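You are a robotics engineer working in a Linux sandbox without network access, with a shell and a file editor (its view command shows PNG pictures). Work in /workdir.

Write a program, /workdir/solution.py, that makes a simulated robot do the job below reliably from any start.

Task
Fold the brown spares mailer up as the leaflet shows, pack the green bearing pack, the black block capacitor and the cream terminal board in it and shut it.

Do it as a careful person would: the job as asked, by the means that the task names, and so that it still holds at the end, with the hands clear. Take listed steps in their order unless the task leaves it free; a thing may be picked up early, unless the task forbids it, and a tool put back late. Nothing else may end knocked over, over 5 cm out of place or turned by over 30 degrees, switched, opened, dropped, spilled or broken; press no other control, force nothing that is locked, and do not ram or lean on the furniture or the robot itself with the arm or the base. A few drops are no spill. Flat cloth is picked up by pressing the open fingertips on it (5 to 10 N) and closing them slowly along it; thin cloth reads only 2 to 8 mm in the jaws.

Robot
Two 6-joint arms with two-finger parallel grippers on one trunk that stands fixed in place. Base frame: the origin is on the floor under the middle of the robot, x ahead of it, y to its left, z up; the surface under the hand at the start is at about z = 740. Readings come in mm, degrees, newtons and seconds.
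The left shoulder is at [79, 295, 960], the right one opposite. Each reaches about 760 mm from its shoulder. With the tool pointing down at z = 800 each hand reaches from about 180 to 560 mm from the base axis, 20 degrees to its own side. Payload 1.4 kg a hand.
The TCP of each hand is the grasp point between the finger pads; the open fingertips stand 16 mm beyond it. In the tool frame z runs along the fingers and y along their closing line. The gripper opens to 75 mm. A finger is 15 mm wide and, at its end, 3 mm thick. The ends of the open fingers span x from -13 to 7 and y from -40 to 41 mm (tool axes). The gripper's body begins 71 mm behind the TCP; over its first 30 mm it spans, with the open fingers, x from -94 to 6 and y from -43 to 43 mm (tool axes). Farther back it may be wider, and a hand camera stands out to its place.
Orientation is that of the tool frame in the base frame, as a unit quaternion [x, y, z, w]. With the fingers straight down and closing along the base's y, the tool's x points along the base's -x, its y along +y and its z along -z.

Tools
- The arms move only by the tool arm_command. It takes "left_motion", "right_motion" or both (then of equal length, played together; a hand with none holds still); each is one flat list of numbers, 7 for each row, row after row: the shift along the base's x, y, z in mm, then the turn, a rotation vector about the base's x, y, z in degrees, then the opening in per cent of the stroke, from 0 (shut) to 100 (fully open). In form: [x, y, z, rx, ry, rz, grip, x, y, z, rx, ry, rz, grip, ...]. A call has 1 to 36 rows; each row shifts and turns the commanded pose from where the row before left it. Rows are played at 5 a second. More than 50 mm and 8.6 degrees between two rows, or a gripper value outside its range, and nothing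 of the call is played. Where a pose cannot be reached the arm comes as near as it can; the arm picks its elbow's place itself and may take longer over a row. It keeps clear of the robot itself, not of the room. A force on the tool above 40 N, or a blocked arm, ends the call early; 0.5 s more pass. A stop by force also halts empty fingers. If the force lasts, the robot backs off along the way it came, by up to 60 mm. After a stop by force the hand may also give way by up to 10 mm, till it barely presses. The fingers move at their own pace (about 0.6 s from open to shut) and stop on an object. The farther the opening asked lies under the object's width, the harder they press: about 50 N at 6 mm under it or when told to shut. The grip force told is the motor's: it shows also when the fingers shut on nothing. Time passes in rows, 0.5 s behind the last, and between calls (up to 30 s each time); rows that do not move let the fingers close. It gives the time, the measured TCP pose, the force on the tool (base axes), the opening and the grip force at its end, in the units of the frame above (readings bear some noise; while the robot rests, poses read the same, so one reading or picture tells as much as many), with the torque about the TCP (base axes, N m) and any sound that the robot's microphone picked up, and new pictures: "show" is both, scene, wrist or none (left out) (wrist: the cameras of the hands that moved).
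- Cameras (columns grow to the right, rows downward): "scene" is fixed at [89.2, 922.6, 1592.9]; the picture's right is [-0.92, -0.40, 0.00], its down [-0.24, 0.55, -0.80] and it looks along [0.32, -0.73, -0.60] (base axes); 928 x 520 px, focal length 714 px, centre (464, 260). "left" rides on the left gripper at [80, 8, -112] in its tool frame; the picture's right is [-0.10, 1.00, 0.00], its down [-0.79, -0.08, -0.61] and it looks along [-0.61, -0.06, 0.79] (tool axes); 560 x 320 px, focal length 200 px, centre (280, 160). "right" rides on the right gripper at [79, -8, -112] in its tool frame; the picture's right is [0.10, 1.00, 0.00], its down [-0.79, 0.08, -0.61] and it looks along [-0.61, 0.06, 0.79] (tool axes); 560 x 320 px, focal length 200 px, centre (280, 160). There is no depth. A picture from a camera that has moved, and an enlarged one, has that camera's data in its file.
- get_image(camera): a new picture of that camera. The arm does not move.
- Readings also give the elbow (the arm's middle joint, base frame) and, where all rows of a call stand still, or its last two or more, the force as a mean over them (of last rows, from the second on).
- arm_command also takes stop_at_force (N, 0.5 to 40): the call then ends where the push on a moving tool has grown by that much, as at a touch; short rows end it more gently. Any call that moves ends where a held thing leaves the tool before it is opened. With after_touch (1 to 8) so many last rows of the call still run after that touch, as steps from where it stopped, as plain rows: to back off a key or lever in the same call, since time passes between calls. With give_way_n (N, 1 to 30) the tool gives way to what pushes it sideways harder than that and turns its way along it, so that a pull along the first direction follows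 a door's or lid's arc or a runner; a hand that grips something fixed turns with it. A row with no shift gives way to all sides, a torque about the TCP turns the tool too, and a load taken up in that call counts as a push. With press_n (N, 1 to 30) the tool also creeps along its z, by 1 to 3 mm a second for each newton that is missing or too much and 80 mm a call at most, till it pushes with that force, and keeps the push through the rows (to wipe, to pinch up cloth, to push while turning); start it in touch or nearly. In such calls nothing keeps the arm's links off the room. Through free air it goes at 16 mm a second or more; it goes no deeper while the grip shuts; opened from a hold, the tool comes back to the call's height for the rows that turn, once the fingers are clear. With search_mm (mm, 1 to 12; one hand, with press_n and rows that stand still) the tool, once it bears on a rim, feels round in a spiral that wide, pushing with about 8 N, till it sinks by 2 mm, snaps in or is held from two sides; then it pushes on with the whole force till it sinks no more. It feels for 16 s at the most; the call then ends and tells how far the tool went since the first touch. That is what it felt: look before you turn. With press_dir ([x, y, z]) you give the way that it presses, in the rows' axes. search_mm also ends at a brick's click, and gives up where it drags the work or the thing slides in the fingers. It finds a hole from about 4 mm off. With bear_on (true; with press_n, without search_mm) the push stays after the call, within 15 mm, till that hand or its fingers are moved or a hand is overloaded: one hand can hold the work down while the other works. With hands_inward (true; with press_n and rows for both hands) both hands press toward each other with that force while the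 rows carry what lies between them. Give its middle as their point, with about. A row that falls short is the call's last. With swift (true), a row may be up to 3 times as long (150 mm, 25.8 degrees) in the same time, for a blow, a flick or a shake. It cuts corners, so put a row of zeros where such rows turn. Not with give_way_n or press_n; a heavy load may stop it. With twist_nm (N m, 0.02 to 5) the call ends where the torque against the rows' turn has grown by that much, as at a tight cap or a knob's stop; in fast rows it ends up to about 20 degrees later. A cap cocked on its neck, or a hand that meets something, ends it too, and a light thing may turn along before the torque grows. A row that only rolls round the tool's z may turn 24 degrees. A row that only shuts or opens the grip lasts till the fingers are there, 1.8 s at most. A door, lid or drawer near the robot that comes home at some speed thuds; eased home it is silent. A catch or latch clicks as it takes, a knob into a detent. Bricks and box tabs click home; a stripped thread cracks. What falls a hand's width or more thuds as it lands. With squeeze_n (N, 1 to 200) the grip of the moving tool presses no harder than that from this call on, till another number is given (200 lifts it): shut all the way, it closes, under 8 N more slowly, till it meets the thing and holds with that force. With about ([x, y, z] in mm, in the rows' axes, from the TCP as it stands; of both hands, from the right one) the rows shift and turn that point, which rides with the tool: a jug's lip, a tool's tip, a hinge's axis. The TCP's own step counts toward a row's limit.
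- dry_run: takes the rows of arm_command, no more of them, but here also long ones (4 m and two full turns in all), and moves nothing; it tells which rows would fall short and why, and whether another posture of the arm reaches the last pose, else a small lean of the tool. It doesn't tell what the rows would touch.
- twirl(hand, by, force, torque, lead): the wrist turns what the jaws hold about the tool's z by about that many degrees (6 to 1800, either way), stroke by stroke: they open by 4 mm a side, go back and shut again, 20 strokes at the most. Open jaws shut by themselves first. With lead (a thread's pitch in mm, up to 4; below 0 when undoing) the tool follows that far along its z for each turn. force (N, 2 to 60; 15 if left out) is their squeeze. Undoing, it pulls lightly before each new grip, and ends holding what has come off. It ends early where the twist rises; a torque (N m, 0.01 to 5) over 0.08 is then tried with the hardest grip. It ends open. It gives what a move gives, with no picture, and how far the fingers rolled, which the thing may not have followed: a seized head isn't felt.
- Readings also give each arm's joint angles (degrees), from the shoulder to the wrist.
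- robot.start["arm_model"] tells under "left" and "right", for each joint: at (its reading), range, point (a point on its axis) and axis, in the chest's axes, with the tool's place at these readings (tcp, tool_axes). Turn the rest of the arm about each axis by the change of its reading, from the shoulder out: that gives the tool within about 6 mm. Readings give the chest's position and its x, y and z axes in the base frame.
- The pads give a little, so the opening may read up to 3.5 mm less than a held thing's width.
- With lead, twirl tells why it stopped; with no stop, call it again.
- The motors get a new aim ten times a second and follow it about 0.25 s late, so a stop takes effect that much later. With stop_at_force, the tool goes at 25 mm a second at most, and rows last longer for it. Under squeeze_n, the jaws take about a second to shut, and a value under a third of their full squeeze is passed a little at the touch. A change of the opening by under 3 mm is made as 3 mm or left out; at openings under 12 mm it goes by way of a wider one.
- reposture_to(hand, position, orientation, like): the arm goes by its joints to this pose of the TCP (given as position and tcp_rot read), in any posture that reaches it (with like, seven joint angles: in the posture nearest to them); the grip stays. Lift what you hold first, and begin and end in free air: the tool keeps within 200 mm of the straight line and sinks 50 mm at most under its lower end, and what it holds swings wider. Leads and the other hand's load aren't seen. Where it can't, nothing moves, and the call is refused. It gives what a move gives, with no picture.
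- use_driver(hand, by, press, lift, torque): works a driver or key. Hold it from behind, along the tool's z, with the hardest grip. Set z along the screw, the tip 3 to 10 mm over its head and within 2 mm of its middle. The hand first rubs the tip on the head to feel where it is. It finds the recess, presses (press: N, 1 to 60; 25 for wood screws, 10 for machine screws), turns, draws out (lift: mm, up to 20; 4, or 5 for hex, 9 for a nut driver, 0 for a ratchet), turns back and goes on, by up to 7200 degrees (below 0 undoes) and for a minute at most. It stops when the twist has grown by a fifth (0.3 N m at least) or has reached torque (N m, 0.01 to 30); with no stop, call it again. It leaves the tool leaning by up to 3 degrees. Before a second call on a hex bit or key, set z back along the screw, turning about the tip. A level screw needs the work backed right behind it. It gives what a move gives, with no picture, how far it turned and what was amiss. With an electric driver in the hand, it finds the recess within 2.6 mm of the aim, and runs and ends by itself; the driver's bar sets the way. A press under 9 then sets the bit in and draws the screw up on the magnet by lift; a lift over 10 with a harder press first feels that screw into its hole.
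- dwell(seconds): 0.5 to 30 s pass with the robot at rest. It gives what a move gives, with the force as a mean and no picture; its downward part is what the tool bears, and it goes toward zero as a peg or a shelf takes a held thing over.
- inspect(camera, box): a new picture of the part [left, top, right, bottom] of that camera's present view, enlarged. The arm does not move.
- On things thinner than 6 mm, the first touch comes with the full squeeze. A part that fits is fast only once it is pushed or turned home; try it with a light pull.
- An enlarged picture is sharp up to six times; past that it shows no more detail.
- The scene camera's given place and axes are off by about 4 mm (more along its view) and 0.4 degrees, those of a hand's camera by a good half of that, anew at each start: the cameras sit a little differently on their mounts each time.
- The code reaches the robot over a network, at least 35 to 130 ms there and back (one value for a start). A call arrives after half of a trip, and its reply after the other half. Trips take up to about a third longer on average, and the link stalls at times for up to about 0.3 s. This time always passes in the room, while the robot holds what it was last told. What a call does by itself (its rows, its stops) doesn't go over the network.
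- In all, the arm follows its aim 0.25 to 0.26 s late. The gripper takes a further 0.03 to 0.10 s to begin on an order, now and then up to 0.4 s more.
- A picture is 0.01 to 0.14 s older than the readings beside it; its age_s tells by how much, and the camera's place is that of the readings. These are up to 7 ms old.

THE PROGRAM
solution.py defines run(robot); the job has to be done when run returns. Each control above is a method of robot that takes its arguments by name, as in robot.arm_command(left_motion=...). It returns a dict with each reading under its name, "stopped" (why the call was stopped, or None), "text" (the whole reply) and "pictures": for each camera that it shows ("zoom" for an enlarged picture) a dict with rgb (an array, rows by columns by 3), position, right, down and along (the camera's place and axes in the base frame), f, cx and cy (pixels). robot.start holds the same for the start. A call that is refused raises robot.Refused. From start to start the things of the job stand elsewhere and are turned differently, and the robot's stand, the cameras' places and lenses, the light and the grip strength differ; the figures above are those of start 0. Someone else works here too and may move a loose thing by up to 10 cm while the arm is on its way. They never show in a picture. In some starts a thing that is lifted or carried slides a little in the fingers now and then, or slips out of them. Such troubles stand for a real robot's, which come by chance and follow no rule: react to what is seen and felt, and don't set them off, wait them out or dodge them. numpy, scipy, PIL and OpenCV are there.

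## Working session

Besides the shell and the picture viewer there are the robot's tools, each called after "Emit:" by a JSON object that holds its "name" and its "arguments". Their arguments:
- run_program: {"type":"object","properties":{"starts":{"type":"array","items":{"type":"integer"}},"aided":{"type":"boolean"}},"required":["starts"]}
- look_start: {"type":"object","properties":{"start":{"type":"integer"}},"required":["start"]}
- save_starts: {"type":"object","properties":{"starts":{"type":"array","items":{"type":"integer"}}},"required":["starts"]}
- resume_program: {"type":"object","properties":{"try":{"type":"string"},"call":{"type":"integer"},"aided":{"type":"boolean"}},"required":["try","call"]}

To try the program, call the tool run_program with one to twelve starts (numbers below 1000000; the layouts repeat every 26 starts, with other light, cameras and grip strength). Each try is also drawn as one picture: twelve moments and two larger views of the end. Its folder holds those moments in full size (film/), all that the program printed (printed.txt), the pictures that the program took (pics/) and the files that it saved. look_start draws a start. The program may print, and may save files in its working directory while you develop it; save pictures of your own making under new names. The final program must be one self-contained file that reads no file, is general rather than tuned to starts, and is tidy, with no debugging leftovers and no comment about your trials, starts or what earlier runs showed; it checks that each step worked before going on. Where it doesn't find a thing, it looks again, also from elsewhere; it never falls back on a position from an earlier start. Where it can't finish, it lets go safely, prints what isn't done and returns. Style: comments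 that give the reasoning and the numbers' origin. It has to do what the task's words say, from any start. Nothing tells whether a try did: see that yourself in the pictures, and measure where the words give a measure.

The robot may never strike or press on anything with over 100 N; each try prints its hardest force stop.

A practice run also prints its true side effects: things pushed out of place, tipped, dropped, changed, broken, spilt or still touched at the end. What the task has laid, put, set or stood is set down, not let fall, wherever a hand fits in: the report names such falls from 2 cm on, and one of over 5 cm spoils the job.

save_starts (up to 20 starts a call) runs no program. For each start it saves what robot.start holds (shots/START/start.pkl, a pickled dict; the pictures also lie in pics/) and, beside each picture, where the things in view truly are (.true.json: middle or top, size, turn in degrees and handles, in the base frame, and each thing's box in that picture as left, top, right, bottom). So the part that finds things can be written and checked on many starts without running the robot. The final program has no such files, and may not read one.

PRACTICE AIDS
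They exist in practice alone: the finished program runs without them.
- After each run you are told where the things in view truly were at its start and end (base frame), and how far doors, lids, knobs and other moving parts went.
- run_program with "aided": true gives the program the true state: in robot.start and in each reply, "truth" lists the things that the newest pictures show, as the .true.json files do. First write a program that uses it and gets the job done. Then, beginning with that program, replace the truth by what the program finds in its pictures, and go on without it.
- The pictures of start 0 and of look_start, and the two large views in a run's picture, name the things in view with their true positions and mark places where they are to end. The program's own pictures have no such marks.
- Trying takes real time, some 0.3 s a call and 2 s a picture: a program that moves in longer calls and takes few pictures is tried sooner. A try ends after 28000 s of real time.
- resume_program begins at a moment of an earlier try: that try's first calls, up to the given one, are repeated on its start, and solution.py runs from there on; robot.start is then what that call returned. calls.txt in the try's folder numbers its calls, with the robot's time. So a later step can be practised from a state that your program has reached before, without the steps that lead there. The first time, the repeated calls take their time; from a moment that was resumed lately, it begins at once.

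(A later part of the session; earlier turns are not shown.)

```bash
cd /workdir; cat src/c_mailer.py src/dev.py; cat t/a.py
```

```text
# ----------------------------------------------------------------------------------- the mailer

# The die-cut, measured on pictures of the flat blank. Creases, from the middle of the base:
WALL, EAR, OUTER, TOP, INNER, LID, WING, TUCK = 56.5, 85.0, 88.4, 146.3, 153.1, 114.5, 77.0, 224.0
EAR_END, INNER_END = 137.3, 209.0
SIDES = {1: "right ", -1: "left "}


def die_cut():
    """Each panel, parents first: its parent, a point and the direction of its crease (folding up
    is positive) and its outline, anticlockwise on the flat blank."""
    def both(half):
        return half + [(-x, y) for x, y in reversed(half)]

    panels = {
        "base": (None, (0, 0), (1, 0), both([(OUTER, -WALL), (OUTER, WALL)])),
        "front wall": ("base", (0, -WALL), (-1, 0), both([(EAR, -114.3), (EAR, -WALL)])),
        "back wall": ("base", (0, WALL), (1, 0), both([(EAR, WALL), (EAR, LID)])),
        "lid": ("back wall", (0, LID), (1, 0), both([(WING, LID), (WING, TUCK)])),
        "tuck": ("lid", (0, TUCK), (1, 0), both([(72.3, TUCK), (72.3, 254), (70.6, 262.4),
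                                                 (65.9, 269.6), (58.7, 274.3), (50.3, 276)])),
    }
    ear = [(EAR, 60), (133.3, 60), (EAR_END, 64), (EAR_END, 96.4), (112.5, 110.4), (EAR, 112.4)]
    right = {
        "front ear": ("front wall", EAR, [(x, -y) for x, y in reversed(ear)]),
        "back ear": ("back wall", EAR, ear),
        "outer wall": ("base", OUTER, [(OUTER, -57.9), (TOP, -57.9), (TOP, 57.9), (OUTER, 57.9)]),
        "wall top": ("outer wall", TOP, [(TOP, -54), (INNER, -54), (INNER, 54), (TOP, 54)]),
        "inner wall": ("wall top", INNER,
                       [(INNER, -54), (INNER_END, -50.8), (INNER_END, 50.8), (INNER, 54)]),
        "lid wing": ("lid", WING, [(WING, 117.3), (85, 118.8), (93, 122.5), (101, 128.5), (109, 138),
                                   (125.8, 163.5), (125.8, 200.5), (WING, 217.5)]),
    }
    for side, prefix in SIDES.items():
        for name, (parent, crease, outline) in right.items():
            panels[prefix + name] = (prefix + parent if parent in right else parent,
                                     (side * crease, 0), (0, -side),
                                     [(side * x, y) for x, y in outline[::side]])
    return {name: (parent, np.array([*point, 0.0]), np.array([*axis, 0.0]),
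                   np.array([(x, y, 0.0) for x, y in outline]))
            for name, (parent, point, axis, outline) in panels.items()}


PANELS = die_cut()


class Frame:
    """The mailer's frame as one hand sees it: x runs out to that hand's side, so one description
    of a move serves both hands."""

    def __init__(self, centre, yaw, side=1):
        self.origin = np.array([*centre, TABLE])
        self.axes = turn(Z, yaw) * [side, 1, 1]

    def at(self, x, y, z):
        return self.origin + self.axes @ [x, y, z]

    def way(self, x, y, z):
        return self.axes @ [x, y, z]

    def aim(self, along, camera):
        return attitude(self.way(*along), self.way(*camera))


class Mailer:
    """Where the mailer lies and how far each crease is folded."""

    def __init__(self, centre, yaw):
        self.centre, self.yaw = np.array(centre, float), yaw
        self.angles = {name: 0.0 for name in PANELS if name != "base"}

    def frame(self, arm):
        return Frame(self.centre, self.yaw, arm.side)



class Part:
    """A thing to pack: its length, width and height, and where it lies."""

    def __init__(self, name, size):
        self.name, self.size = name, np.array(size, float)
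        self.centre, self.yaw, self.floor = None, 0.0, TABLE

# ======== development only
import pickle, sys
np.set_printoptions(precision=1, suppress=True, linewidth=200)
CAL18={'left':([0.15,1.34,-0.84,-4.78,1.45,-2.22],[-22.5,-1.44,5.5]),'right':([-0.84,-0.01,0.63,1.57,0.31,0.26],[5.5,4.16,0.71])}
class Counted:
    def __init__(s,robot,n=0): s.robot=robot; s.n=n; s.start=robot.start; s.Refused=robot.Refused; s.mock=(type(robot).__name__=='Mock'); s.T={}; s.eat(robot.start)
    def eat(s,r):
        s.seen=set()
        for t in r.get('truth') or []: n=t['name'].replace('brown spares mailer ','').replace(' flap',''); s.T[n]=t; s.seen.add(n)
    def __getattr__(s,k):
        f=getattr(s.robot,k)
        def call(**kw):
            s.n+=1; r=f(**kw); s.eat(r)
            for l in r['text'].split('\n'):
                if l=='taken' or 'cx and cy' in l or 'stops so far' in l: continue
                if ':' not in l or 'reach' in l or 'stop' in l or 'sound' in l or 'heard' in l: print('  !!',s.n,l[:200])
            return r
        return call
def short(n): return ''.join(w[0] for w in n.split()).upper() if ' ' in n else n
def tell(job,tag=''):
    rb=job.robot; T=rb.T; m=T['brown spares mailer']
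    print(f"[{tag}] c{rb.n} t{job.reply['t']:.0f} box({m['centre'][0]:.0f},{m['centre'][1]:.0f},{m['yaw']:.0f},tilt{m['tilt']:.0f})",' '.join(f"{short(n)}{t['now']:.0f}" for n,t in sorted(T.items()) if 'now' in t and n in rb.seen and abs(t['now']-rb.__dict__.setdefault('told',{}).get(n,0))>1.4))
    rb.told|={n:t['now'] for n,t in T.items() if 'now' in t and n in rb.seen and abs(t['now']-rb.told.get(n,0))>1.4}
    if rb.mock:
        h=rb.robot.report()
        if h: print(f'      f{len(rb.robot.film)-1} hits:',h)
def truth_look(job,tag='',cam='scene'):
    job.play()
    if not job.robot.mock:
        c=job.robot.__dict__.setdefault('cam',pickle.load(open('/workdir/shots/18/start.pkl','rb'))['pictures']['scene'])
        v=np.r_[job.box.centre+[30,0],790]-c['position']; u=[c['cx']+c['f']*(v@c['right'])/(v@c['along']),c['cy']+c['f']*(v@c['down'])/(v@c['along'])]
        r=job.robot.inspect(camera='scene',box=[int(u[0]-150),int(u[1]-120),int(u[0]+150),int(u[1]+105)])
        if not r.get('truth'): print('no truth in zoom'); job.robot.get_image(camera='scene')
        im=cv2.putText(r['pictures']['zoom']['rgb'][...,::-1].copy(),f'{job.robot.n} {tag}',(5,40),0,1.4,(0,255,255),2); cv2.imwrite(f'z{job.robot.n:03d}.png',im)
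    T=job.robot.T; m=T['brown spares mailer']; job.box.centre=np.array(m['centre'][:2],float); job.box.yaw=m['yaw']
    for n in job.box.angles:
        if n in T: job.box.angles[n]=T[n]['now']
    if not hasattr(job,'parts'): job.parts=[Part('green bearing pack',(50,50,18)),Part('black block capacitor',(47,42,21)),Part('cream terminal board',(56,36,23))]
    for p in job.parts:
        if p.name in T:
            t=T[p.name]; moved=p.centre is None or np.linalg.norm(p.centre-t['centre'][:2])>1.5
            p.centre,p.yaw,p.floor=np.array(t['centre'][:2],float),t['yaw'],t['centre'][2]-p.size[2]/2
            f=job.box.frame(job.right)
            if moved: print('     ',p.name,f.axes.T@(t['centre']-f.origin),'yaw %.0f tilt %.0f'%(wrap(t['yaw']-job.box.yaw),t['tilt']))
    tell(job,tag)
def save(job,name):
    job.play(); rb=job.robot
    if rb.mock:
        m=rb.robot; pickle.dump((m.d.qpos.copy(),m.d.qvel.copy(),{k:getattr(m,k) for k in('rest','hi','lo','crept','qc','cmd','g','gs','sq','n')}),open('/workdir/tmp/mock_'+name+'.sim','wb'))
    d={k:v for k,v in job.__dict__.items() if k not in('robot','left','right','arms','box','reply','parts')}
    pickle.dump((rb.n,rb.T,d,job.left.__dict__,job.right.__dict__,job.box.__dict__),open(('/workdir/tmp/mock_' if rb.mock else '')+name+'.pkl','wb')); print('CHECKPOINT',name,'call',rb.n)
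def load(robot,name,run=None):
    mock=(type(robot).__name__=='Mock')
    if mock:
        robot.d.qpos[:],robot.d.qvel[:],d=pickle.load(open('/workdir/tmp/mock_'+name+'.sim','rb')); robot.__dict__|=d; robot.run(.1,robot.qc); robot.start=robot.read()
    n,T,d,l,r,b=pickle.load(open('/workdir/tmp/mock_'+name+'.pkl' if mock else f'/workdir/runs/{run}/{name}.pkl','rb'))
    job=Job.__new__(Job); job.__dict__=d; job.robot=Counted(robot,n); job.robot.T=T|job.robot.T; job.reply=robot.start
    for k,c,v in(('left',Arm,l),('right',Arm,r),('box',Mailer,b)): o=c.__new__(c); o.__dict__=v; setattr(job,k,o)
    job.arms=(job.left,job.right); job.parts=[Part('green bearing pack',(50,50,18)),Part('black block capacitor',(47,42,21)),Part('cream terminal board',(56,36,23))]; return job
def begin(robot):
    job=Job(Counted(robot)); m=job.robot.T['brown spares mailer']; job.box=Mailer(m['centre'][:2],m['yaw']); job.edge=(robot.edge if job.robot.mock else 330)
    for a in job.arms: a.offset,a.shift=map(np.array,CAL18[a.name])
    return job
Job.look=truth_look
Job.tell=lambda job,tag='': (job.play(),tell(job,tag))

def probe(job,arm,tag='',pic=False):
    job.play(); c=job.box.centre.copy(),job.box.yaw
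    if not job.robot.mock:
        I=[]; seen=set()
        for cam in ((arm.name,job.other(arm).name) if pic is True else pic or ()):
            I.append(job.robot.get_image(camera=cam)['pictures'][cam]['rgb'][...,::-1]); seen|=job.robot.seen
        I=[cv2.resize(i,(560,320)) for i in I]
        job.robot.seen=seen; cv2.imwrite(f'z{job.robot.n:03d}.png',np.vstack(I))
    tell(job,tag)
    m=job.robot.T['brown spares mailer']; f=Frame(m['centre'][:2],m['yaw'],arm.side); job.box.centre,job.box.yaw=c
    for a in (arm,):
        J=a.chain(a.q+a.offset,TIP)[2]; lag=np.where(a.heading>0,a.friction[1],a.friction[0])*(a.heading!=0)
        tau=np.radians(a.aim-a.q-lag)*STIFFNESS; w=1/(STIFFNESS*np.abs(FRICTION).mean(0)); F=np.linalg.lstsq(J[:3].T/1000*w[:,None],tau*w,rcond=None)[0]
        print('     ',a.name[0],'tip',f.axes.T@(a.pose()[0]-f.origin),'miss',f.axes.T@a.miss(),'F',f.axes.T@F,'read',-f.axes.T@np.array(job.reply[a.name+'_wrist_force']),*(('dq',a.wanted-a.q) if a is arm else ()))
Job.probe=probe
def run(robot):
    job=load(robot,'flaps','051_start18'); job.more=True
    job.look()
    job.shut_lid(job.right)
```

```bash
cd /workdir; sed -n 1,340p src/m_job.py
```

```text
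# -------------------------------------------------------------------------------------- the job

# Places on the right half of the flat blank's rim that a fingertip can push, with the bearing of
# the inward normal there.
RIM = [(40, -114.3, 90), (75, -114.3, 90), (137.3, -80, 180), (165, -53.3, 90), (190, -52, 90),
       (209, 0, 180), (212, 30, 180), (212, -30, 180), (165, 53.3, 270), (190, 52, 270),
       (137.3, 80, 180), (125.8, 182, 180), (105, 207.7, 251), (72.3, 245, 180), (30, 276, 270)]
CENTROID = 47j      # of the die-cut's area; points in the plane are complex numbers here
GYRATION = 135.0    # the mean lever of the table's friction about it


def heading(angle):
    return np.exp(1j * np.radians(angle))


def pushes():
    """Contact, inward normal, pole and turn of each push tried. While the fingertip sticks to the
    rim, friction's ellipsoidal limit surface makes the blank turn about a pole fixed in it."""
    found = []
    for x, y, bearing in RIM + [(-x, y, 180 - bearing) for x, y, bearing in RIM]:
        for slant in (-20, 0, 20):
            contact, force = complex(x, y), heading(bearing + slant)
            rate = (np.conj(contact - CENTROID) * force).imag / GYRATION ** 2
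            pole = CENTROID + 1j * force / rate
            found += [(contact, heading(bearing), pole, np.sign(rate) * length / abs(contact - pole))
                      for length in (8, 16, 30, 50, 80, 120, 170)]
    contact, normal, pole, angle = np.array(found).T
    return contact, normal, pole, angle.real


class Job(Rig):
    def rest(self, arm, gap=None):
        """Queue the way to where this hand waits, high beside the mailer, its camera on it."""
        arm.swing(np.array([250, -arm.side * 215, TABLE + 200]),
                  attitude([0.1, arm.side * 0.1, -1], [-1, -arm.side * 0.9, 0]), gap)

    def lift(self, arm, height=90):
        """Queue the way straight up to this height over the table."""
        arm.to(by=Z * max(0, TABLE + height - arm.pose(arm.wanted)[0][2]), speed=200)

    # ---- bringing the blank in front of the robot

    def ranked_pushes(self, goal):
        """The pushes in the order of their worth, looking three pushes ahead."""
        contact, _, pole, angle = pushes()
        feet = np.array([complex(*arm.points[0][:2]) for arm in self.arms])
        centre, yaw = np.array([complex(*self.box.centre)]), np.array([heading(self.box.yaw)])
        start = centre + yaw * CENTROID
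        first, total = np.arange(len(pole))[None], 0
        for weight in (1, 1.5, 2):
            centre, yaw = centre[:, None], yaw[:, None]
            path = [centre + yaw * (pole + (contact - pole) * np.exp(1j * angle * part))
                    for part in (0, 0.5, 1)]
            centre, yaw = centre + yaw * pole * (1 - np.exp(1j * angle)), yaw * np.exp(1j * angle)
            middle = centre + yaw * CENTROID
            span = np.abs(np.array(path)[..., None] - feet)
            fine = ((np.real(path).min(0) > self.edge + 15)
                    & ((span.max(0) < 570) & (span.min(0) > 230)).any(-1)
                    & (middle.real > min(self.edge + 80, start.real))
                    & (middle.real < max(self.edge + 190, start.real))
                    & (np.abs(middle.imag) < max(70, np.abs(start.imag))))
            off = middle - goal - heading(-90) * CENTROID
            cost = np.sqrt(off.real ** 2 + 0.3 * off.imag ** 2 + (150 * np.angle(yaw * 1j)) ** 2)
            total = np.where(fine, total + weight * np.maximum(cost, 4), np.inf).ravel()
            best = np.argsort(total)[:3000 if weight == 2 else 250]
            first, total = np.broadcast_to(first, fine.shape).ravel()[best, None], total[best, None]
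            centre, yaw = centre.ravel()[best], yaw.ravel()[best]
        return list(dict.fromkeys(first[np.isfinite(total)]))

    def push_blank(self, goal):
        """One push at the rim, with the shut fingertips sliding on the table."""
        centre, yaw = complex(*self.box.centre), heading(self.box.yaw)
        for index in self.ranked_pushes(goal)[:40]:
            contact, normal, pole, angle = (column[index] for column in pushes())
            track = [contact - 18 * normal] + [pole + (contact - 4 * normal - pole) * np.exp(1j * a)
                                               for a in np.linspace(0, angle, 5)]
            track = [np.array([p.real, p.imag, TABLE]) for p in centre + yaw * np.array(track)]
            for lean in (5, 15, 25, 35):
                for arm in sorted(self.arms, key=lambda a: np.linalg.norm(a.points[0] - track[3])):
                    out = unit((track[3] - arm.points[0]) * [1, 1, 0])
                    axes = attitude(out * sin(lean) - Z * cos(lean), -out)
                    if all(arm.reaches(p, axes) for p in (track[0] + 60 * Z, track[0], track[3],
                                                         track[5], track[5] + 90 * Z)):
                        print('   push',arm.name,contact,lean,'-> %.0f %.0f %.0f'%((q:=centre+yaw*pole*(1-np.exp(1j*angle))).real,q.imag,self.box.yaw+np.degrees(angle)))
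                        return self.slide_tip(arm, [p + lowest(axes) * Z for p in track], axes)
        raise Stuck("no hand reaches a rim of the blank to push it into place")

    def slide_tip(self, arm, track, axes):
        self.rest(self.other(arm))
        if arm.pose(arm.wanted)[0][2] > TABLE + 150:
            self.meet()
        arm.swing(track[0] + 60 * Z, axes, gap=0).to(track[0] + 8 * Z)
        self.settle(arm, 3)
        arm.to(track[0], speed=40).to(push=-6 * Z)
        for a, b in zip(track, track[1:]):
            arm.to(b, push=-6 * Z + 5 * unit(b - a), speed=70)
        arm.wait(1).to(push=-4 * Z).to(by=3 * Z - 3 * unit(track[-1] - track[-2]))
        self.lift(arm)
        self.play()

    def place_blank(self):
        """Turn the front wall toward the robot, where both hands reach all of the mailer."""
        goal = complex(403, 0)
        for _ in range(25):
            off = complex(*self.box.centre) - goal
            if abs(off.real) < 8 and abs(off.imag) < 22 and abs(wrap(self.box.yaw + 90)) < 5:
                return
            self.push_blank(goal)
            self.look()
        raise Stuck("the blank could not be pushed into place")

    # ---- folding

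    def prise(self, arm, crease, out, width, least=0, top=34, squeeze=13, force=20):
        """Start a flap that lies flat on the table, so that a fingertip fits under it.

        The open jaws straddle it: one fingertip bears on the card behind the crease, the other
        stands on the table at the flap's rim. They close gently, and a quick roll about the first
        carries the rim up by friction. At 34 degrees the crease keeps some 15.
        """
        f = self.box.frame(arm)
        behind = OPEN - width - 7
        pivot = f.at(*crease, CARD) - behind * f.way(*out)
        out, ahead = f.way(*out), f.way(out[1], out[0], 0)

        def across(roll):
            return out * cos(roll) + Z * sin(roll)

        def pose(roll, gap, lean):
            axes = attitude(across(roll - 90) * cos(lean) + ahead * sin(lean), -ahead)
            return pivot + 5 * sin(lean) * Z + across(roll) * gap / 2, axes

        def bearing(roll, gap):
            """20 N down, borne by the inner fingertip."""
            return np.r_[-force * Z, np.cross(across(roll) * gap / 2, force * Z)]

        lean = next((lean for lean in range(least, 41, 5)
                     if arm.reaches(*pose(top, 65, lean)) and arm.reaches(*pose(-3, OPEN, lean))), 40)
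        print('lean', lean)
        p, axes = pose(-3, OPEN, lean)
        arm.swing(p + 50 * Z - 20 * ahead, axes, OPEN).to(p + 8 * Z, speed=80)
        self.settle(arm)
        arm.to(p, speed=30).to(push=-4 * Z).to(push=bearing(-3, 0.4 * OPEN))
        self.play()
        arm.to(gap=61, push=bearing(-3, 0.7 * OPEN)).wait(3)
        self.play(squeeze_n=squeeze)
        print('gap', arm.opening, 'miss', arm.miss())
        for roll in np.linspace(0, top, 7)[1:]:
            gap = np.sqrt(width ** 2 - (behind * sin(roll)) ** 2) + behind * cos(roll)
            arm.to(*pose(roll, gap, lean), gap=45, push=bearing(roll, gap))
        arm.wait(1)
        self.look('rolled')
        print('gap', arm.opening)
        arm.wait(2, OPEN).to().to(by=5 * out + 15 * Z).to(p + 60 * Z - 20 * ahead, axes)
        self.play(squeeze_n=200)

    def press(self, arm, p, axes, force=14):
        """Queue the shut fingertips down on the card at p, to hold it."""
        p = p + lowest(axes) * Z
        arm.swing(p + 75 * Z, axes, 0).to(p + 6 * Z).to(p, speed=30).to(push=-force * Z)

    def hold(self, holder, x, y, along, camera):
        f = self.box.frame(holder)
        self.press(holder, f.at(x, y, CARD), f.aim(along, camera))

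    def release(self, arm):
        """Queue both hands away from the mailer, the holding one last."""
        holder = self.other(arm)
        self.lift(arm, 130)
        self.meet()
        self.rest(arm)
        holder.to().to(by=90 * unit(Z - holder.pose(holder.wanted)[1][:, 2]))
        self.rest(holder)

    def slip_under(self, arm, entry, inside, axes, hover=3, drag=1.5):
        """Slide the shut fingertips under a prised flap, from `entry` on the table to `inside`.

        A tilted finger that is pushed along the table digs in, so it feels the table first and
        then keeps 3 to 5 mm above it.
        """
        level = lowest(axes) * Z
        arm.swing(entry + level + 55 * Z, axes, 0).to(entry + level + 7 * Z)
        self.settle(arm, 2.5)
        arm.to(entry + level - Z, speed=40).to(push=-4 * Z)
        self.play()
        felt = arm.pose()[0][2] + 0.7 - TABLE      # 4 N bend the arm by 0.7 mm unseen
        print('felt', felt - level[2])
        if felt > level[2] - 5:                    # else the entry lies beyond the table's edge
            level = felt * Z
        arm.to(entry + level + hover * Z)
        self.settle(arm, 1.2)
        print('hover miss', arm.miss())
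        arm.to(inside + level + (hover + np.linalg.norm(inside - entry) / 20) * Z, speed=50, push=drag * unit(inside - entry))
        self.look('under')
        print('under miss', arm.miss())

    def crease_back(self, arm, top=140, hold=8):
        f = self.box.frame(arm)

        def pose(angle, radius, x, rise, bearing, off=6):
            p = f.at(x, WALL + radius * cos(angle) + off * sin(angle),
                     CARD / 2 + radius * sin(angle) - off * cos(angle))
            return p, f.aim((-cos(rise) * cos(bearing), cos(rise) * sin(bearing), -sin(rise)), -Y)

        self.slip_under(arm, f.at(137, 160, 0), f.at(92, 156, 0), pose(0, 0, 0, 35, 26)[1])
        for stop in ((14, 99, 92, 31, 24), (28, 98, 92, 27, 18), (42, 97, 92, 24, 12), (56, 96, 92, 22, 6), (70, 95, 92, 22, 0)):
            arm.to(*pose(*stop), push=2 * f.way(0, -sin(stop[0]), cos(stop[0])))
        arm.to(*pose(45, 92, 96, 24, 5)).to(*pose(28, 86, 100, 25, 8)).to(*pose(14, 78, 100, 27, 10))
        arm.to(*pose(15, 76, 62, 27, 10))
        for stop in ((30, 74, 62, 25, 6), (48, 73, 64, 23, 0), (66, 72, 66, 22, -5), (84, 70, 66, 22, -8), (88, 42, 66, 22, -8)):
            arm.to(*pose(*stop), push=2 * f.way(0, -sin(stop[0]), cos(stop[0])))
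        for angle in np.linspace(100, top, 6):
            arm.to(*pose(angle, 44, 66, 26, 0), push=angle / 30 * f.way(0, -sin(angle), cos(angle)))
        self.insist(arm, hold)
        for angle in np.linspace(top, 68, 5)[1:]:
            arm.to(*pose(angle, 40, 66, 22, 0))
        arm.to(by=f.way(85, 0, 15))

    def crease_front(self, arm, top=148, hold=9, x=40):
        f = self.box.frame(arm)

        def axes(angle):
            return f.aim((-np.interp(angle, [30, 100], [0.2, 0.7]), np.interp(angle, [20, 75], [0.52, 0.85]), -1), X)

        def arc(angle, radius=44, off=5):
            return f.at(x, -WALL - radius * cos(angle) - off * sin(angle),
                        CARD / 2 + radius * sin(angle) - off * cos(angle))

        self.slip_under(arm, f.at(x, -121, 0), f.at(x, -112, 0), axes(0), 1.5, 0)
        for angle, y, z in ((20, -111.5, 9), (32, -107.5, 20), (45, -99, 31), (60, -86, 41), (75, -73, 47), (90, -61, 49)):
            push = (2.2 + angle / 35) * f.way(0, sin(angle), cos(angle)) + max(0, 1.5 - angle / 50) * f.way(0, cos(angle), -sin(angle))
            arm.to(f.at(x, y, z), axes(angle), push=push, speed=60)
        for angle in np.linspace(102, top, 5):
            arm.to(arc(angle, 46), axes(angle), push=5 * f.way(0, sin(angle), cos(angle)))
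        self.insist(arm, hold)
        for angle in np.linspace(top, 70, 5)[1:]:
            arm.to(arc(angle))

    def insist(self, arm, seconds):
        """Push harder till the fingertips are where they are wanted, and stay: a crease that is
        held takes more set."""
        self.play()
        for _ in range(3):
            way = unit(arm.push[:3])
            short = arm.miss() @ way
            print('short', short, 'push', arm.push[:3])
            if short < 2.5:
                break
            arm.to(push=arm.push[:3] + way * min(3, 0.3 * short))
            self.play()
        self.look('flat')
        self.take(self.robot.dwell(seconds=seconds))
        if seconds > 6: self.look('held')

    def walls(self):
        arm, holder = self.right, self.left
        self.prise(arm, (45, -WALL), -Y, 57.8, squeeze=13, force=18)
        self.look('prised')
        self.prise(arm, (WING, 174), X, 48.8, top=30, squeeze=12, force=15)
        self.look('prised'); save(self, 'prised')
        self.back_wall(); save(self, 'back')
        self.front_wall()

    def back_wall(self):
        self.hold(self.left, 10, -3, (-0.15, 0.85, -1), X)
        self.crease_back(self.right)
        self.release(self.right)
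        self.look('back done')

    def front_wall(self):
        self.hold(self.left, 25, 16, (-0.7, 0.16, -1), X)
        self.crease_front(self.right)
        self.release(self.right)
        self.look('front done')

    def hold_inside(self, holder):
        self.hold(holder, 28, -8, (-0.3, 0.55, -1), -Y)

    def lean_lid_back(self, arm):
        f = self.box.frame(arm)
        upright, leaning = f.aim((-0.2, 0.03, -1), -Y), f.aim((-0.3, 0.55, -1), -Y)
        self.hold(arm, 20, 0, (-0.3, 0.55, -1), -Y)
        arm.to(axes=upright, push=np.r_[f.way(0, 3, -14), np.cross(f.way(0, 82, 85), f.way(0, 3.3, -3.3))]).wait(8)
        self.probe(arm, 'leaned', ['scene'])
        arm.to(axes=leaning, push=-14 * Z)

    def fold_ear(self, arm, end, top=155, hold=5):
        f = self.box.frame(arm)
        bearing = 16 if end > 0 else 5
        axes = f.aim((-cos(20) * cos(bearing), cos(20) * sin(bearing), -sin(20)), -Y)

        def arc(angle, radius=38, off=8):
            return f.at(EAR + radius * cos(angle) + off * sin(angle),
                        end * (WALL - radius * sin(angle) + off * cos(angle)), 20)

        start = arc(-36, 44)
        arm.swing(start + f.way(45, 0, 35), axes, 0).to(start + f.way(35, 0, 0))
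        self.settle(arm, 3)
        arm.to(start)
        for angle in np.linspace(0, top, 9):
            arm.to(arc(angle), push=angle / 200 * f.way(-sin(angle), -end * cos(angle), 0))
        self.insist(arm, hold)
        for angle in (130, 105, 80):
            arm.to(arc(angle))
        arm.to(by=f.way(60, 0, 10))

    def ears(self, arm):
        self.fold_ear(arm, 1)
        self.fold_ear(arm, -1)
        self.lift(arm, 70)

    def prop(self, arm, end):
        f = self.box.frame(arm)
        axes = f.aim((-2.2, 0.1, -1), -Y) if end > 0 else f.aim((-1, 0.5, -1), X - Y)
        arm.swing(f.at(165, 0, 85), axes, 0).to(f.at(165, end * 95, 60)).to(f.at(62, end * 90, 42))
        self.settle(arm, 3)
        arm.to(f.at(62, end * 63 - 1, 42), push=f.way(0, -1.2 * end, 0), speed=60).wait(2)

    def unprop(self, arm, end):
        f = self.box.frame(arm)
        arm.to(f.at(66, end * 85, 42)).to(f.at(165, end * 95, 70))

    def side_tools(self, arm, y=-14, radius=38):
        f = self.box.frame(arm)

        def ray(angle):
            return f.way(cos(angle), 0, sin(angle))

        def tilted(tilt):
            lean = np.interp(tilt, [35, 55], [32, 22])
            return f.aim((-sin(tilt) * cos(lean), sin(lean), -cos(tilt) * cos(lean)), -Y)

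        def contact(outer, inner):
            """Where the fingertip's face bears on the inner wall. While the wall is flatter than the finger, its rim rides on the finger."""
            way = outer + inner
            steep, rest = max(way, 42), INNER_END - INNER - radius
            return (f.at(OUTER, y, CARD / 2) + (TOP - OUTER) * ray(outer) + (INNER - TOP) * ray(outer + np.interp(inner, [0, 50, 120, 150], [0, 16, 75, 92]))
                    + (radius + rest) * ray(way) - rest * ray(steep) + 3.5 * ray(steep - 90))
```

```bash
cd /workdir; sed -n 340,680p src/m_job.py
```

```text
        def jaws(p, tilt, gap, force, couple=0, shut=None):
            axes = tilted(tilt)
            middle = p + gap / 2 * ray(-tilt)
            moment = np.cross(p - middle, force) + couple * np.cross(ray(0), ray(90))
            arm.to(middle, axes, gap if shut is None else shut, speed=70, push=np.r_[force, moment])

        def straddle(p, tilt, x, force, **more):
            """The outer finger touches the plane x: with its tip, or with its face on the wall's top corner."""
            span = f.axes.T @ (f.at(x, y, 60) - p)
            jaws(p, tilt, span[0] / cos(tilt) if tilt > 0 else span[0] * cos(tilt) - span[2] * sin(tilt), force, **more)

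        return f, y, ray, tilted, contact, jaws, straddle

    def raise_side(self, arm, first):
        f, y, ray, tilted, contact, jaws, straddle = self.side_tools(arm)
        self.slip_under(arm, f.at(220, y, 0), f.at(195, y, 0), tilted(55), 1.5)
        for outer, inner, gap in ((10, 20, 0), (20, 22, 0), (30, 24, 20), (40, 26, 45), (52, 28, 68), (66, 30, 70), (78, 34, 70)):
            jaws(contact(outer, inner), 56, gap, (1 + outer / 100) * ray(outer + inner / 2 + 90))
        for outer, inner, x, z, inward, down in ((90, 36, 108, 34, 2.4, 1.5), (91, 52, 102, 32, 2, 2.5), (91, 70, 97, 31, 1.1, 3.3), (90, 86, 94, 30, 0.5, 3.8)):
            p = contact(outer, inner)
            span = p - f.at(x, y, z)
            gap = np.linalg.norm(span)
            jaws(p, np.degrees(np.arcsin(span[2] / gap)), gap, inward * ray(180) - down * Z)
        self.meet()
        holder = self.other(arm)
        holder.to().back(95)
        if first:
            self.prop(holder, 1)
        else:
            self.rest(holder)
        self.look('propped'); save(self, 'prop' + arm.name)

    def close_side(self, arm, first):
        f, y, ray, tilted, contact, jaws, straddle = self.side_tools(arm)
        for inner, tilt, x in ((102, 22, 93), (118, 10, 92), (132, 0, 91), (145, -7, 91), (157, -12, 90.5)):
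            straddle(contact(89, inner), tilt, x, -4.5 * Z)
        self.probe(arm, 'rolled', [arm.name])
        for x, z, tilt in ((69, 24, -10), (74, 26, -6), (80, 28, 0)):
            straddle(f.at(x, y, z), tilt, 90, -4 * Z, shut=0)
        arm.wait(3)
        self.play(squeeze_n=22)
        print('opening', arm.opening)
        self.probe(arm, 'pinched', [arm.name])
        clicks = 0
        for z, tilt in ((26.5, -7), (25, -14), (23, -21)):
            straddle(f.at(80, y, z), tilt, 90, -9 * Z, shut=0, couple=400)
            self.play()
            clicks += self.reply['text'].count('click')
            print('opening', arm.opening, 'clicks', clicks)
            self.probe(arm, f'down {tilt}', [arm.name])
            if clicks >= 2:
                break
        here = arm.pose()[0]
        arm.to(here, tilted(0), push=-2 * Z)
        if first:
            self.unprop(self.other(arm), 1)
        self.probe(arm, 'unpropped', [arm.name])
        arm.wait(2, 50).to().back(70)
        self.play(squeeze_n=200)

    def prise_side(self, arm, least=20, top=36):
        self.prise(arm, (INNER, -10), X, INNER_END - INNER, least, top, squeeze=14, force=16)
        self.look('prised')

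    def sides(self):
        self.hold_inside(self.left)
        self.ears(self.right)
        self.prise_side(self.right)
        self.release(self.right)
        self.look('ears'); save(self, 'ears1')
        self.sides2()

    def sides2(self):
        self.hold_inside(self.right)
        self.ears(self.left)
        self.prise_side(self.left)
        self.prop(self.left, -1)
        self.unprop(self.left, -1)
        self.look('square'); save(self, 'square')
        self.side(self.left)

    def side(self, arm, first=True):
        self.raise_side(arm, first)
        self.side2(arm, first)

    def side2(self, arm, first):
        self.close_side(arm, first)
        self.lift(arm, 130)
        for hand in self.arms:
            self.rest(hand)
        self.look('side')

    # ---- packing

    def grip(self, centre, floor, bearing, lean):
        """The pose that has a part's middle between the pads and the fingertips 5 mm over what it
        lies on. The hand leans toward its camera's side, which has this bearing."""
        camera = turn(Z, bearing) @ X
        axes = attitude(-camera * sin(lean) - Z * cos(lean), camera)
        pad = axes @ [-5, 0, -8]
        return np.array([*(centre - pad[:2]), floor + 5 + lowest(axes)]), axes

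    def grips(self, arm, part, quarters, leans):
        """The reachable grips of a part as (bearing, lean), the least strained one first."""
        found = []
        for lean in leans:
            for quarter in quarters:
                bearing = part.yaw + 90 * quarter
                p, axes = self.grip(part.centre, part.floor, bearing, lean)
                if arm.reaches(p, axes) and arm.reaches(p + 45 * Z, axes):
                    found.append((lean + abs(arm.solve(p, axes)[5]) / 10, bearing, lean))
        return [grip[1:] for grip in sorted(found)]

    def pick(self, arm, part, bearing, lean):
        p, axes = self.grip(part.centre, part.floor, bearing, lean)
        width = part.size[int(abs(sin(bearing - part.yaw)) < 0.7)]
        arm.swing(p + 45 * Z, axes, OPEN).to(p + 25 * Z)
        self.settle(arm, 2)
        arm.to(p, speed=60)
        self.settle(arm, 2.5, 1)
        arm.wait(4, 0).to(by=32 * Z, speed=80)
        self.play()
        print('picked', part.name, arm.opening, width, 'lean', lean)
        return width

    def set_down(self, arm, p, axes, width, slide=0):
        """Lower the held part till it bears on what is under it, slide it along and let go."""
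        arm.to(p + 7 * Z, axes, speed=70)
        self.settle(arm, 2, 2)
        arm.to(p - Z, speed=30).to(push=-2 * Z)
        if np.any(slide):
            arm.to(by=slide, push=1.2 * unit(slide) - Z, speed=25)
        arm.wait(1).to().wait(2, width + 9)

    def shift_part(self, arm, part, centre, bearing):
        """Lay a part at another place, turned so that the hand's camera side has this bearing."""
        grips = self.grips(arm, part, range(4), range(10, 56, 5))
        if not grips:
            raise Stuck(f"the {part.name} is out of reach")
        width = self.pick(arm, part, *grips[0])
        p, axes = self.grip(centre, TABLE, bearing, grips[0][1])
        here = arm.pose(arm.wanted)[0]
        arm.to(np.array([here[0], p[1], here[2]]), axes).to(p + 32 * Z)
        self.set_down(arm, p, axes, width)
        arm.to(by=45 * Z)
        self.look('shifted')

    def pack_part(self, arm, part, x, slide):
        f = self.box.frame(arm)
        outward = self.box.yaw + (0 if arm.side > 0 else 180)
        quarters = range(4) if part.size[0] == part.size[1] else (1, 3)
        if not self.grips(arm, part, quarters, [20]):
            self.shift_part(arm, part, f.at(200, 10, 0)[:2], outward + 45 * arm.side * -1)
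        width = self.pick(arm, part, *self.grips(arm, part, quarters, [20])[0])
        p, axes = self.grip(f.at(x, -3, 0)[:2], TABLE + CARD, outward, 20)
        here = f.axes.T @ (arm.pose(arm.wanted)[0] - f.origin)
        arm.to(f.at(max(here[0], 200), here[1], here[2])).swing(f.at(190, -12, here[2]), axes)
        arm.to(f.at(150, -12, 82)).to(p + f.way(0, -5, 72))
        self.settle(arm, 3, 2)
        self.probe(arm, 'over', [arm.name, 'scene'])
        self.set_down(arm, p, axes, width, f.way(slide, 0, 0))
        self.probe(arm, 'down', [arm.name, 'scene'])
        arm.to(by=f.way(0, -3, 75), speed=80)
        self.rest(arm)
        self.look('packed')

    def pack(self):
        bearing, capacitor, board = self.parts
        self.pack_part(self.left, bearing, -3, 0)
        self.pack_part(self.left, capacitor, 50, -8)
        self.pack_part(self.right, board, 54, -8)

    # ---- the lid

    def lid_tools(self, arm):
        f = self.box.frame(arm)

        def ray(angle):
            """Along a panel of the lid that is turned so far from upright toward the front."""
            return f.way(0, -sin(angle), cos(angle))

        def on_lid(x, height, lid):
            return f.at(x, WALL + 1, LID - WALL + CARD / 2) + height * ray(lid)

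        return f, ray, on_lid

    def clasp(self, holder):
        f = self.box.frame(holder)
        p, axes = f.at(85, -28, 46), f.aim((0, sin(40), -cos(40)), -Y)
        holder.swing(p + 65 * Z, axes, 36).to(p + 25 * Z)
        self.settle(holder, 2)
        holder.to(p, speed=60).wait(3, 6).to(push=-7 * Z)

    def unclasp(self, holder):
        holder.to().wait(2, 36).to(by=65 * Z)

    def pinch_wing(self, arm, top):
        f, ray, on_lid = self.lid_tools(arm)
        lid, wing = self.box.angles['lid'], self.box.angles[SIDES[arm.side] + 'lid wing']
        up, front = ray(lid), ray(lid + 90)
        axes = attitude(f.way(-cos(15), 0, 0) - up * sin(15) - front * sin(10), -up)
        across = axes[:, 1] * np.sign(axes[:, 1] @ front)

        def jaws(x, ahead, gap, push=(0, 0, 0), speed=80):
            """`ahead` is how far the front finger's pad is in front of the lid."""
            arm.to(on_lid(x, 56, lid) + ahead * front - gap / 2 * across, axes, gap, push, speed)

        def behind(angle):
            ahead = 37 * sin(angle) - 3 * cos(angle) + np.interp(angle, [0, 20, 60, 100], [0, 10, 8, 0])
            return (WING + 37 * cos(angle) + 2 * sin(angle), ahead,
                    max(30, ahead + np.interp(angle, [70, 120], [20, 8])))

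        x, ahead, gap = (113, -16, 30) if wing < 40 else behind(wing - 25)
        arm.swing(on_lid(155, 70, lid) + (ahead - 10) * front - gap / 2 * across, axes, gap)
        jaws(x, ahead, gap)
        self.settle(arm, 3)
        for angle in range(0 if wing < 40 else 80, 121, 20):
            jaws(*behind(angle), min(2.8, max(0, angle - wing) / 10) * (f.way(-sin(angle), 0, 0) + max(0, cos(angle)) * front))
        ahead = 48.8 * sin(top) - 5
        jaws(42, 30, 39, f.way(-2, 0, 0))
        jaws(26, 27, 37, f.way(-2, 0, 0))
        jaws(26, ahead, ahead + 11)
        arm.wait(2)
        self.probe(arm, 'wing pinched', [arm.name])
        print('opening', arm.opening)
        self.take(self.robot.dwell(seconds=6))
        jaws(27, 40, 54)
        jaws(36, 58, OPEN)
        jaws(130, 68, OPEN, speed=150)
        self.probe(arm, 'wing', [arm.name])
        self.look()

    def fold_wing(self, arm):
        holder = self.other(arm)
        self.clasp(holder)
        self.probe(holder, 'clasped', [holder.name])
        top = 156
        for _ in range(3):
            self.pinch_wing(arm, top)
            short = 93 - self.box.angles[SIDES[arm.side] + 'lid wing']
            if short < 3:
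                break
            top = min(170, top + short / 0.57)
        self.unclasp(holder)
        self.lift(arm, 160)
        for hand in self.arms:
            self.rest(hand)
        self.look()

    def crease_tuck(self, arm):
        f, ray, on_lid = self.lid_tools(arm)
        lid = self.box.angles['lid']

        def pose(lid, pitch, gap, depth=8):
            axes = attitude(-ray(pitch) * cos(20) - f.way(sin(20), 0, 0), f.way(1, 0, 0))
            return on_lid(15, TUCK - LID, lid) + depth * ray(pitch) + (gap - CARD) / 2 * ray(pitch - 90), axes

        arm.swing(*pose(lid, lid + 38, 60, 75), 60).to(*pose(lid, lid + 38, 60, 25))
        self.settle(arm, 2.5)
        arm.to(*pose(lid, lid + 38, 60), speed=60)
        self.probe(arm, 'straddled', [arm.name, 'scene'])
        for gap in (45, 33, 22, 12, 3):
            arm.to(*pose(lid, lid + 38, gap), gap)
        arm.wait(2, 0)
        self.probe(arm, 'tuck pinched', [arm.name, 'scene'])
        for part in np.linspace(0, 1, 6)[1:]:
            arm.to(*pose(lid + part * (-14 - lid), lid + 38 + part * (40 - lid), CARD), push=np.r_[-4 * Z, 170 * np.cross(ray(0), ray(90))])
        self.probe(arm, 'tuck folded', [arm.name, 'scene'])
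        self.take(self.robot.dwell(seconds=6))
        arm.to(*pose(-12, 60, CARD), push=-4 * Z).to(*pose(-9, 46, CARD), push=-3 * Z).to().wait(2, 30).back(70)
        self.look('tuck')

    def flaps(self):
        self.fold_wing(self.right)
        self.fold_wing(self.left); save(self, 'wings')
        self.tuck()

    def tuck(self):
        self.look()
        self.crease_tuck(self.left)
        self.rest(self.left)
        self.look('flaps'); save(self, 'flaps')

    def shut_lid(self, arm):
        f, ray, on_lid = self.lid_tools(arm)
        lid0, tuck0 = self.box.angles['lid'], self.box.angles['tuck']
        lead = np.zeros(3)

        def on_tuck(lid, tuck, radius=43, clear=0):
            return (on_lid(8, TUCK - LID, lid) + radius * ray(lid + tuck)
                    + (CARD / 2 + clear) * ray(lid + tuck - 90))

        def on_back(lid):
            return on_lid(8, TUCK - LID - 43, lid) + CARD / 2 * ray(lid - 90)

        def pose(front, pitch, gap=50):
            """The hand whose front fingertip's inner edge is at this point."""
            axes = attitude(ray(180 + pitch) * cos(22) - f.way(sin(22), 0, 0), f.way(1, 0, 0))
            return front + gap / 2 * ray(pitch - 90) - 5 * axes[:, 0], axes, gap

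        def follow(p, axes, gap, push, tries):
            for _ in range(tries):
                arm.to(p + lead, axes, gap, push, speed=50)
                self.play()
                miss = f.way(*(f.axes.T @ (p - arm.pose()[0]) * [0, 1, 1]))
                print('        miss', f.axes.T @ miss, 'lead', f.axes.T @ lead)
                lead[:] = np.clip(lead + 0.7 * miss, -14, 14)
                if np.linalg.norm(miss) < 2:
                    break

        arm.swing(*pose(on_tuck(lid0, tuck0, 40, 32), 22)).to(*pose(on_tuck(lid0, tuck0, 40, 10), 22))
        self.settle(arm, 2)
        for lid, tuck, pitch, normal, along in ((lid0, tuck0, 22, 0, 0), (lid0 + 12, tuck0 + 2, 20, 0.7, 0), (lid0 + 22, tuck0 + 9, 18, 1.5, 0),
                                 (lid0 + 29, tuck0 + 21, 16, 2.4, 0), (25, 89, 14, 3.1, 0.3), (28, 101, 10, 3.6, 0.9), (31, 113, 4, 3.9, 1.5)):
            front = on_tuck(lid, tuck, *((40, 1.5) if tuck < 80 else (43, 0)))
            follow(*pose(front, pitch), normal * ray(lid + tuck + 90) + along * ray(lid + tuck), 3 if tuck > 110 else 1)
            if self.more and tuck > 70: self.probe(arm, f'{lid:.0f} {tuck:.0f}', [arm.name])
        for lid in (36, 45, 53, 60, 65):
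            follow(*pose(on_tuck(lid, 113), lid - 33.5), -2.6 * Z + 0.8 * ray(-90), 2)
            if self.more: self.probe(arm, f'{lid:.0f}', [arm.name])
        for lid, pitch, gap in ((70, 24, 52), (75, 14, 62), (82, 4, 72), (91, 0, 72)):
            p, axes, gap = pose(on_back(lid) - gap * ray(pitch - 90), pitch, gap)
            arm.to(p + lead, axes, gap, push=np.r_[-5 * Z, np.cross(gap / 2 * ray(pitch - 90), -5 * Z)], speed=40)
            if self.more: self.probe(arm, f'{lid:.0f}', [arm.name])
        arm.to(push=-9 * Z)
        self.probe(arm, 'shut', [arm.name, 'scene'])
        self.take(self.robot.dwell(seconds=8))
        arm.to().to(by=60 * Z, speed=60)
        self.rest(arm)
        self.look('released')
        self.take(self.robot.dwell(seconds=10))
        self.look('later')
```

```bash
cd /workdir; cat exp/flat.py; echo ------; cat tmp/a5.py; ls t exp tmp mock; ls runs | tail -30
```

```text
import cv2
from scipy.ndimage import map_coordinates
HALF=[(0,-103.8),(5.2,-105.2),(9.1,-109),(10.5,-114.3),(85,-114.3),(85,-112.4),(112.5,-110.4),(137.3,-96.4),(137.3,-64),(133.3,-60),(88,-60),(88,-57.9),(146.3,-57.9),(146.3,-54),(209,-50.8),(209,-40.5),(212,-38.5),(212,-21),(209,-19),
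 (209,19),(212,21),(212,38.5),(209,40.5),(209,50.8),(146.3,54),(146.3,57.9),(88,57.9),(88,60),(133.3,60),(137.3,64),(137.3,96.4),(112.5,110.4),(85,112.4),(85,114.5),(77,114.5),(77,117.3),(85,118.8),(93,122.5),(101,128.5),(109,138),(117,149.5),(125.8,163.5),(125.8,200.5),(77,217.5),(77,224),(72.3,224),(72.3,254),(70.6,262.4),(65.9,269.6),(58.7,274.3),(50.3,276),(0,276)]
OUT=np.array(HALF+[(-x,y) for x,y in HALF[-2:0:-1]],float)
def samples(poly,step=4,minlen=6):
    P=[];T=[]
    for a,b in zip(poly,np.roll(poly,-1,0)):
        L=np.linalg.norm(b-a)
        if L<minlen: continue
        n=max(1,int((L-3)/step))
        for k in range(n): P.append(a+(b-a)*((1.5+(L-3)*(k+.5)/n)/L)); T.append((b-a)/L)
    return np.array(P),np.array(T)
SP,ST=samples(OUT)
keep=~((np.abs(np.abs(SP[:,1])-59)<1.5)&(np.abs(SP[:,0])<138))
SP,ST=SP[keep],ST[keep]
def cardness(rgb):
    f=rgb.astype('f4'); return cv2.GaussianBlur(f[...,0]-0.5*f[...,1]-0.5*f[...,2]+0.25*f[...,0],(0,0),0.7)
def fit_cam(pic,Pw,Tw,p,C,radii=(24,24,16,16,10,10,6,4,3,2,2,2)):
    img=cardness(pic['rgb']); H,W=img.shape; f,cx,cy=pic['f'],pic['cx'],pic['cy']
    def proj(X):
        d=(X-p)@C; return np.c_[cx+f*d[:,0]/d[:,2],cy+f*d[:,1]/d[:,2]],d
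    for rad in radii:
        uv,d=proj(Pw); t=proj(Pw+Tw*.5)[0]-uv; t/=np.linalg.norm(t,axis=1)[:,None]; n=np.c_[-t[:,1],t[:,0]]
        ok=(d[:,2]>30)&(uv[:,0]>3)&(uv[:,0]<W-3)&(uv[:,1]>3)&(uv[:,1]<H-3)
        s=np.arange(-rad-1,rad+1.01,.5)
        S=uv[:,None]+n[:,None]*s[None,:,None]
        prof=map_coordinates(img,[S[...,1]-.5,S[...,0]-.5],order=1,mode='nearest')
        G=prof[:,:-4]-prof[:,4:]; ss=s[2:-2]
        k=np.clip(np.argmax(G*np.exp(-.5*(ss/rad/1.2)**2),1),1,len(ss)-2); i=np.arange(len(k))
        a,b,c=G[i,k-1],G[i,k],G[i,k+1]; off=ss[k]+.5*np.clip(.5*(a-c)/np.minimum(a-2*b+c,-1e-6),-1,1)
        ok&=b>12
        for it in range(4):
            u2,d=proj(Pw); r=off-((u2-uv)*n).sum(1)
            g=np.c_[n[:,0]*f/d[:,2],n[:,1]*f/d[:,2],-f*(n[:,0]*d[:,0]+n[:,1]*d[:,1])/d[:,2]**2]
            J=np.c_[-g,np.cross(g,d)]
            w=ok/(1+(r/(rad*.25))**2)**2
            x=np.linalg.solve((J.T*w)@J+np.diag([1,1,1,4e4,4e4,4e4])*rad**2*2e-3,(J.T*w)@r)
            p=p+C@x[:3]; C=C@Rot.from_rotvec(x[3:]).as_matrix()
    inl=ok&(np.abs(r)<1)
    cov=np.linalg.inv((J.T*inl)@J+1e-6*np.eye(6))*.1
    return p,C,inl.sum(),np.sqrt(np.mean(r[inl]**2)),proj(Pw)[0],inl,cov
------
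exec(open('exp/base.py').read()+open('exp/kin.py').read())
from scipy.optimize import least_squares
np.set_printoptions(precision=2,suppress=True,linewidth=200)
O=pickle.load(open('tmp/O18.pkl','rb')); st=pickle.load(open('shots/18/start.pkl','rb'))
O=[o for o in O if o['rms']<.4]
K={h:Kin(st,h) for h in('left','right')}
def grav(k,q):
    p,R,J,P,A=k.fk(q,True)
    com=[(P[0]+P[1])/2,(P[1]+P[2])/2,(P[2]+P[3])/2,(P[3]+P[4])/2,(P[4]+P[5])/2,p+R@[-35,0,-95]]; m=[.1,1.3,1.1,.45,.4,.7]
    return np.array([sum(A[j]@np.cross(com[i]-P[j],[0,0,-9.81e-3*m[i]]) for i in range(j,6)) for j in range(6)])
for o in O:
    o['g']=grav(K[o['h']],o['q']); o['mp']=o['R'].T@(o['p0']-o['tp']); o['mC']=o['R'].T@o['C0']
    o['L']=np.linalg.cholesky(np.linalg.inv(o['cov']+np.diag([.1]*3+[1e-6]*3)))
def run(use):
    def res(x,full=False):
        out=[];T=[]
        Bz=rv([0,0,x[-1]]); 
        for o in O:
            a=x[:42] if o['h']=='left' else x[42:84]; k=K[o['h']]
            dq=a[:6]+use[0]*a[12:18]*o['g']+use[1]*a[18:24]*np.tanh(o['g']/.05)+use[2]*a[24:30]*np.tanh((o['qc']-o['q'])/.3)+use[4]*a[36:42]*(o['q']-[0,35,90,40,90,0])/57
            p,R=k.fk(o['q']+dq); p0,R0=k.fk(o['q']); p=p+o['tp']-p0
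            if use[3]:
                Q=rv(a[33:36]); p=k.pt[0]+Q@(p-k.pt[0])+a[30:33]; R=Q@R
            cp=p+R@(o['mp']+a[6:9]); C=R@rv(a[9:12])@o['mC']
            c=np.array([469,-72,743.]); pp=c+Bz@(o['p']-c)+[x[-3],x[-2],0]; CC=Bz@o['C']
            e=np.r_[CC.T@(cp-pp),logR(CC.T@C)]; out.append(o['L'].T@e)
            tt=pp+CC@C.T@(p-cp); T.append(np.r_[p-tt,np.degrees(logR(C@CC.T))])
        if full: return np.array(T)
        pr=np.tile(np.r_[[3]*6,[2]*3,[.3]*3,[1]*6,[1]*6,[.5]*6,[30]*3,[.01]*3,[1]*6],2)
        return np.r_[np.ravel(out),x/np.r_[pr,.3,.3,.3]]
    s=least_squares(res,np.zeros(87),loss="soft_l1",f_scale=2,x_scale="jac",max_nfev=15)
    T=res(s.x,True); print('use',use,'cost',round(s.cost),'rms',np.sqrt((T**2).mean(0)))
    for a in (s.x[:42],s.x[42:84]):
        print('  off',a[:6],'mount',a[6:12]); 
        for i,(n,sl) in enumerate((('sag',a[12:18]),('gback',a[18:24]),('dirback',a[24:30]),('base',a[30:36]),('scale',a[36:42]))):
            if use[i]: print('    ',n,sl)
    for h,a in (('left',s.x[:42]),('right',s.x[42:84])):
        k=K[h]; print('   start err',k.fk(k.q0+a[:6]+use[0]*a[12:18]*grav(k,k.q0))[0]+a[30:33]-k.p0)
    print('  blank',s.x[-3:])
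for u in ([0,0,0,1,0],[1,0,0,1,0],[1,0,1,1,0],[1,1,1,1,0],[1,1,1,1,1]): run(u)
print(np.array([o['g'] for o in O]).min(0),np.array([o['g'] for o in O]).max(0))
exp:
base.py
ck.py
ctl.py
e1.py
e10.py
e11.py
e12.py
e2.py
e3.py
e4.py
e5.py
e6.py
e7.py
e8.py
e9.py
fake.py
flat.py
kin.py

mock:
clear.py
go.py
sim.py
tr.py
view.py

t:
a.py
b.py
c.py

tmp:
A_ears
O18.pkl
a1.py
a2.py
a3.py
a4.py
a5.py
a6.py
args
film.pkl
geo.py
h0.png
h1.png
h2.png
hull.py
ik.py
ik2.py
leaf.png
m.png
m1.png
m2.png
mock_back.pkl
mock_back.sim
mock_ears.pkl
mock_ears.sim
mock_ears1.pkl
mock_ears1.sim
mock_flaps.pkl
mock_flaps.sim
mock_packed.pkl
mock_packed.sim
mock_placed.pkl
mock_placed.sim
mock_prised.pkl
mock_prised.sim
mock_prop.pkl
mock_prop.sim
mock_s1.pkl
mock_s1.sim
mock_s2.pkl
mock_s2.sim
mock_walls.pkl
mock_walls.sim
mock_wings.pkl
mock_wings.sim
o.txt
o1.txt
o2.txt
ov.py
q.py
r2.py
reach.py
rect.png
rect.py
rect2.py
s1.py
sc0.png
sc18.png
sc9.png
src_052
three.pkl
top.py
two.pkl
023_start18
024_start18
025_start18
026_start18
027_start18
028_start18
029_start18
030_start18
031_start18
032_start18
033_start18
034_start18
035_start18
036_start18
037_start18
038_start18
039_start18
040_start18
041_start18
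042_start18
043_start18
044_start18
045_start18
046_start18
047_start18
048_start18
049_start18
050_start18
051_start18
052_start18
```

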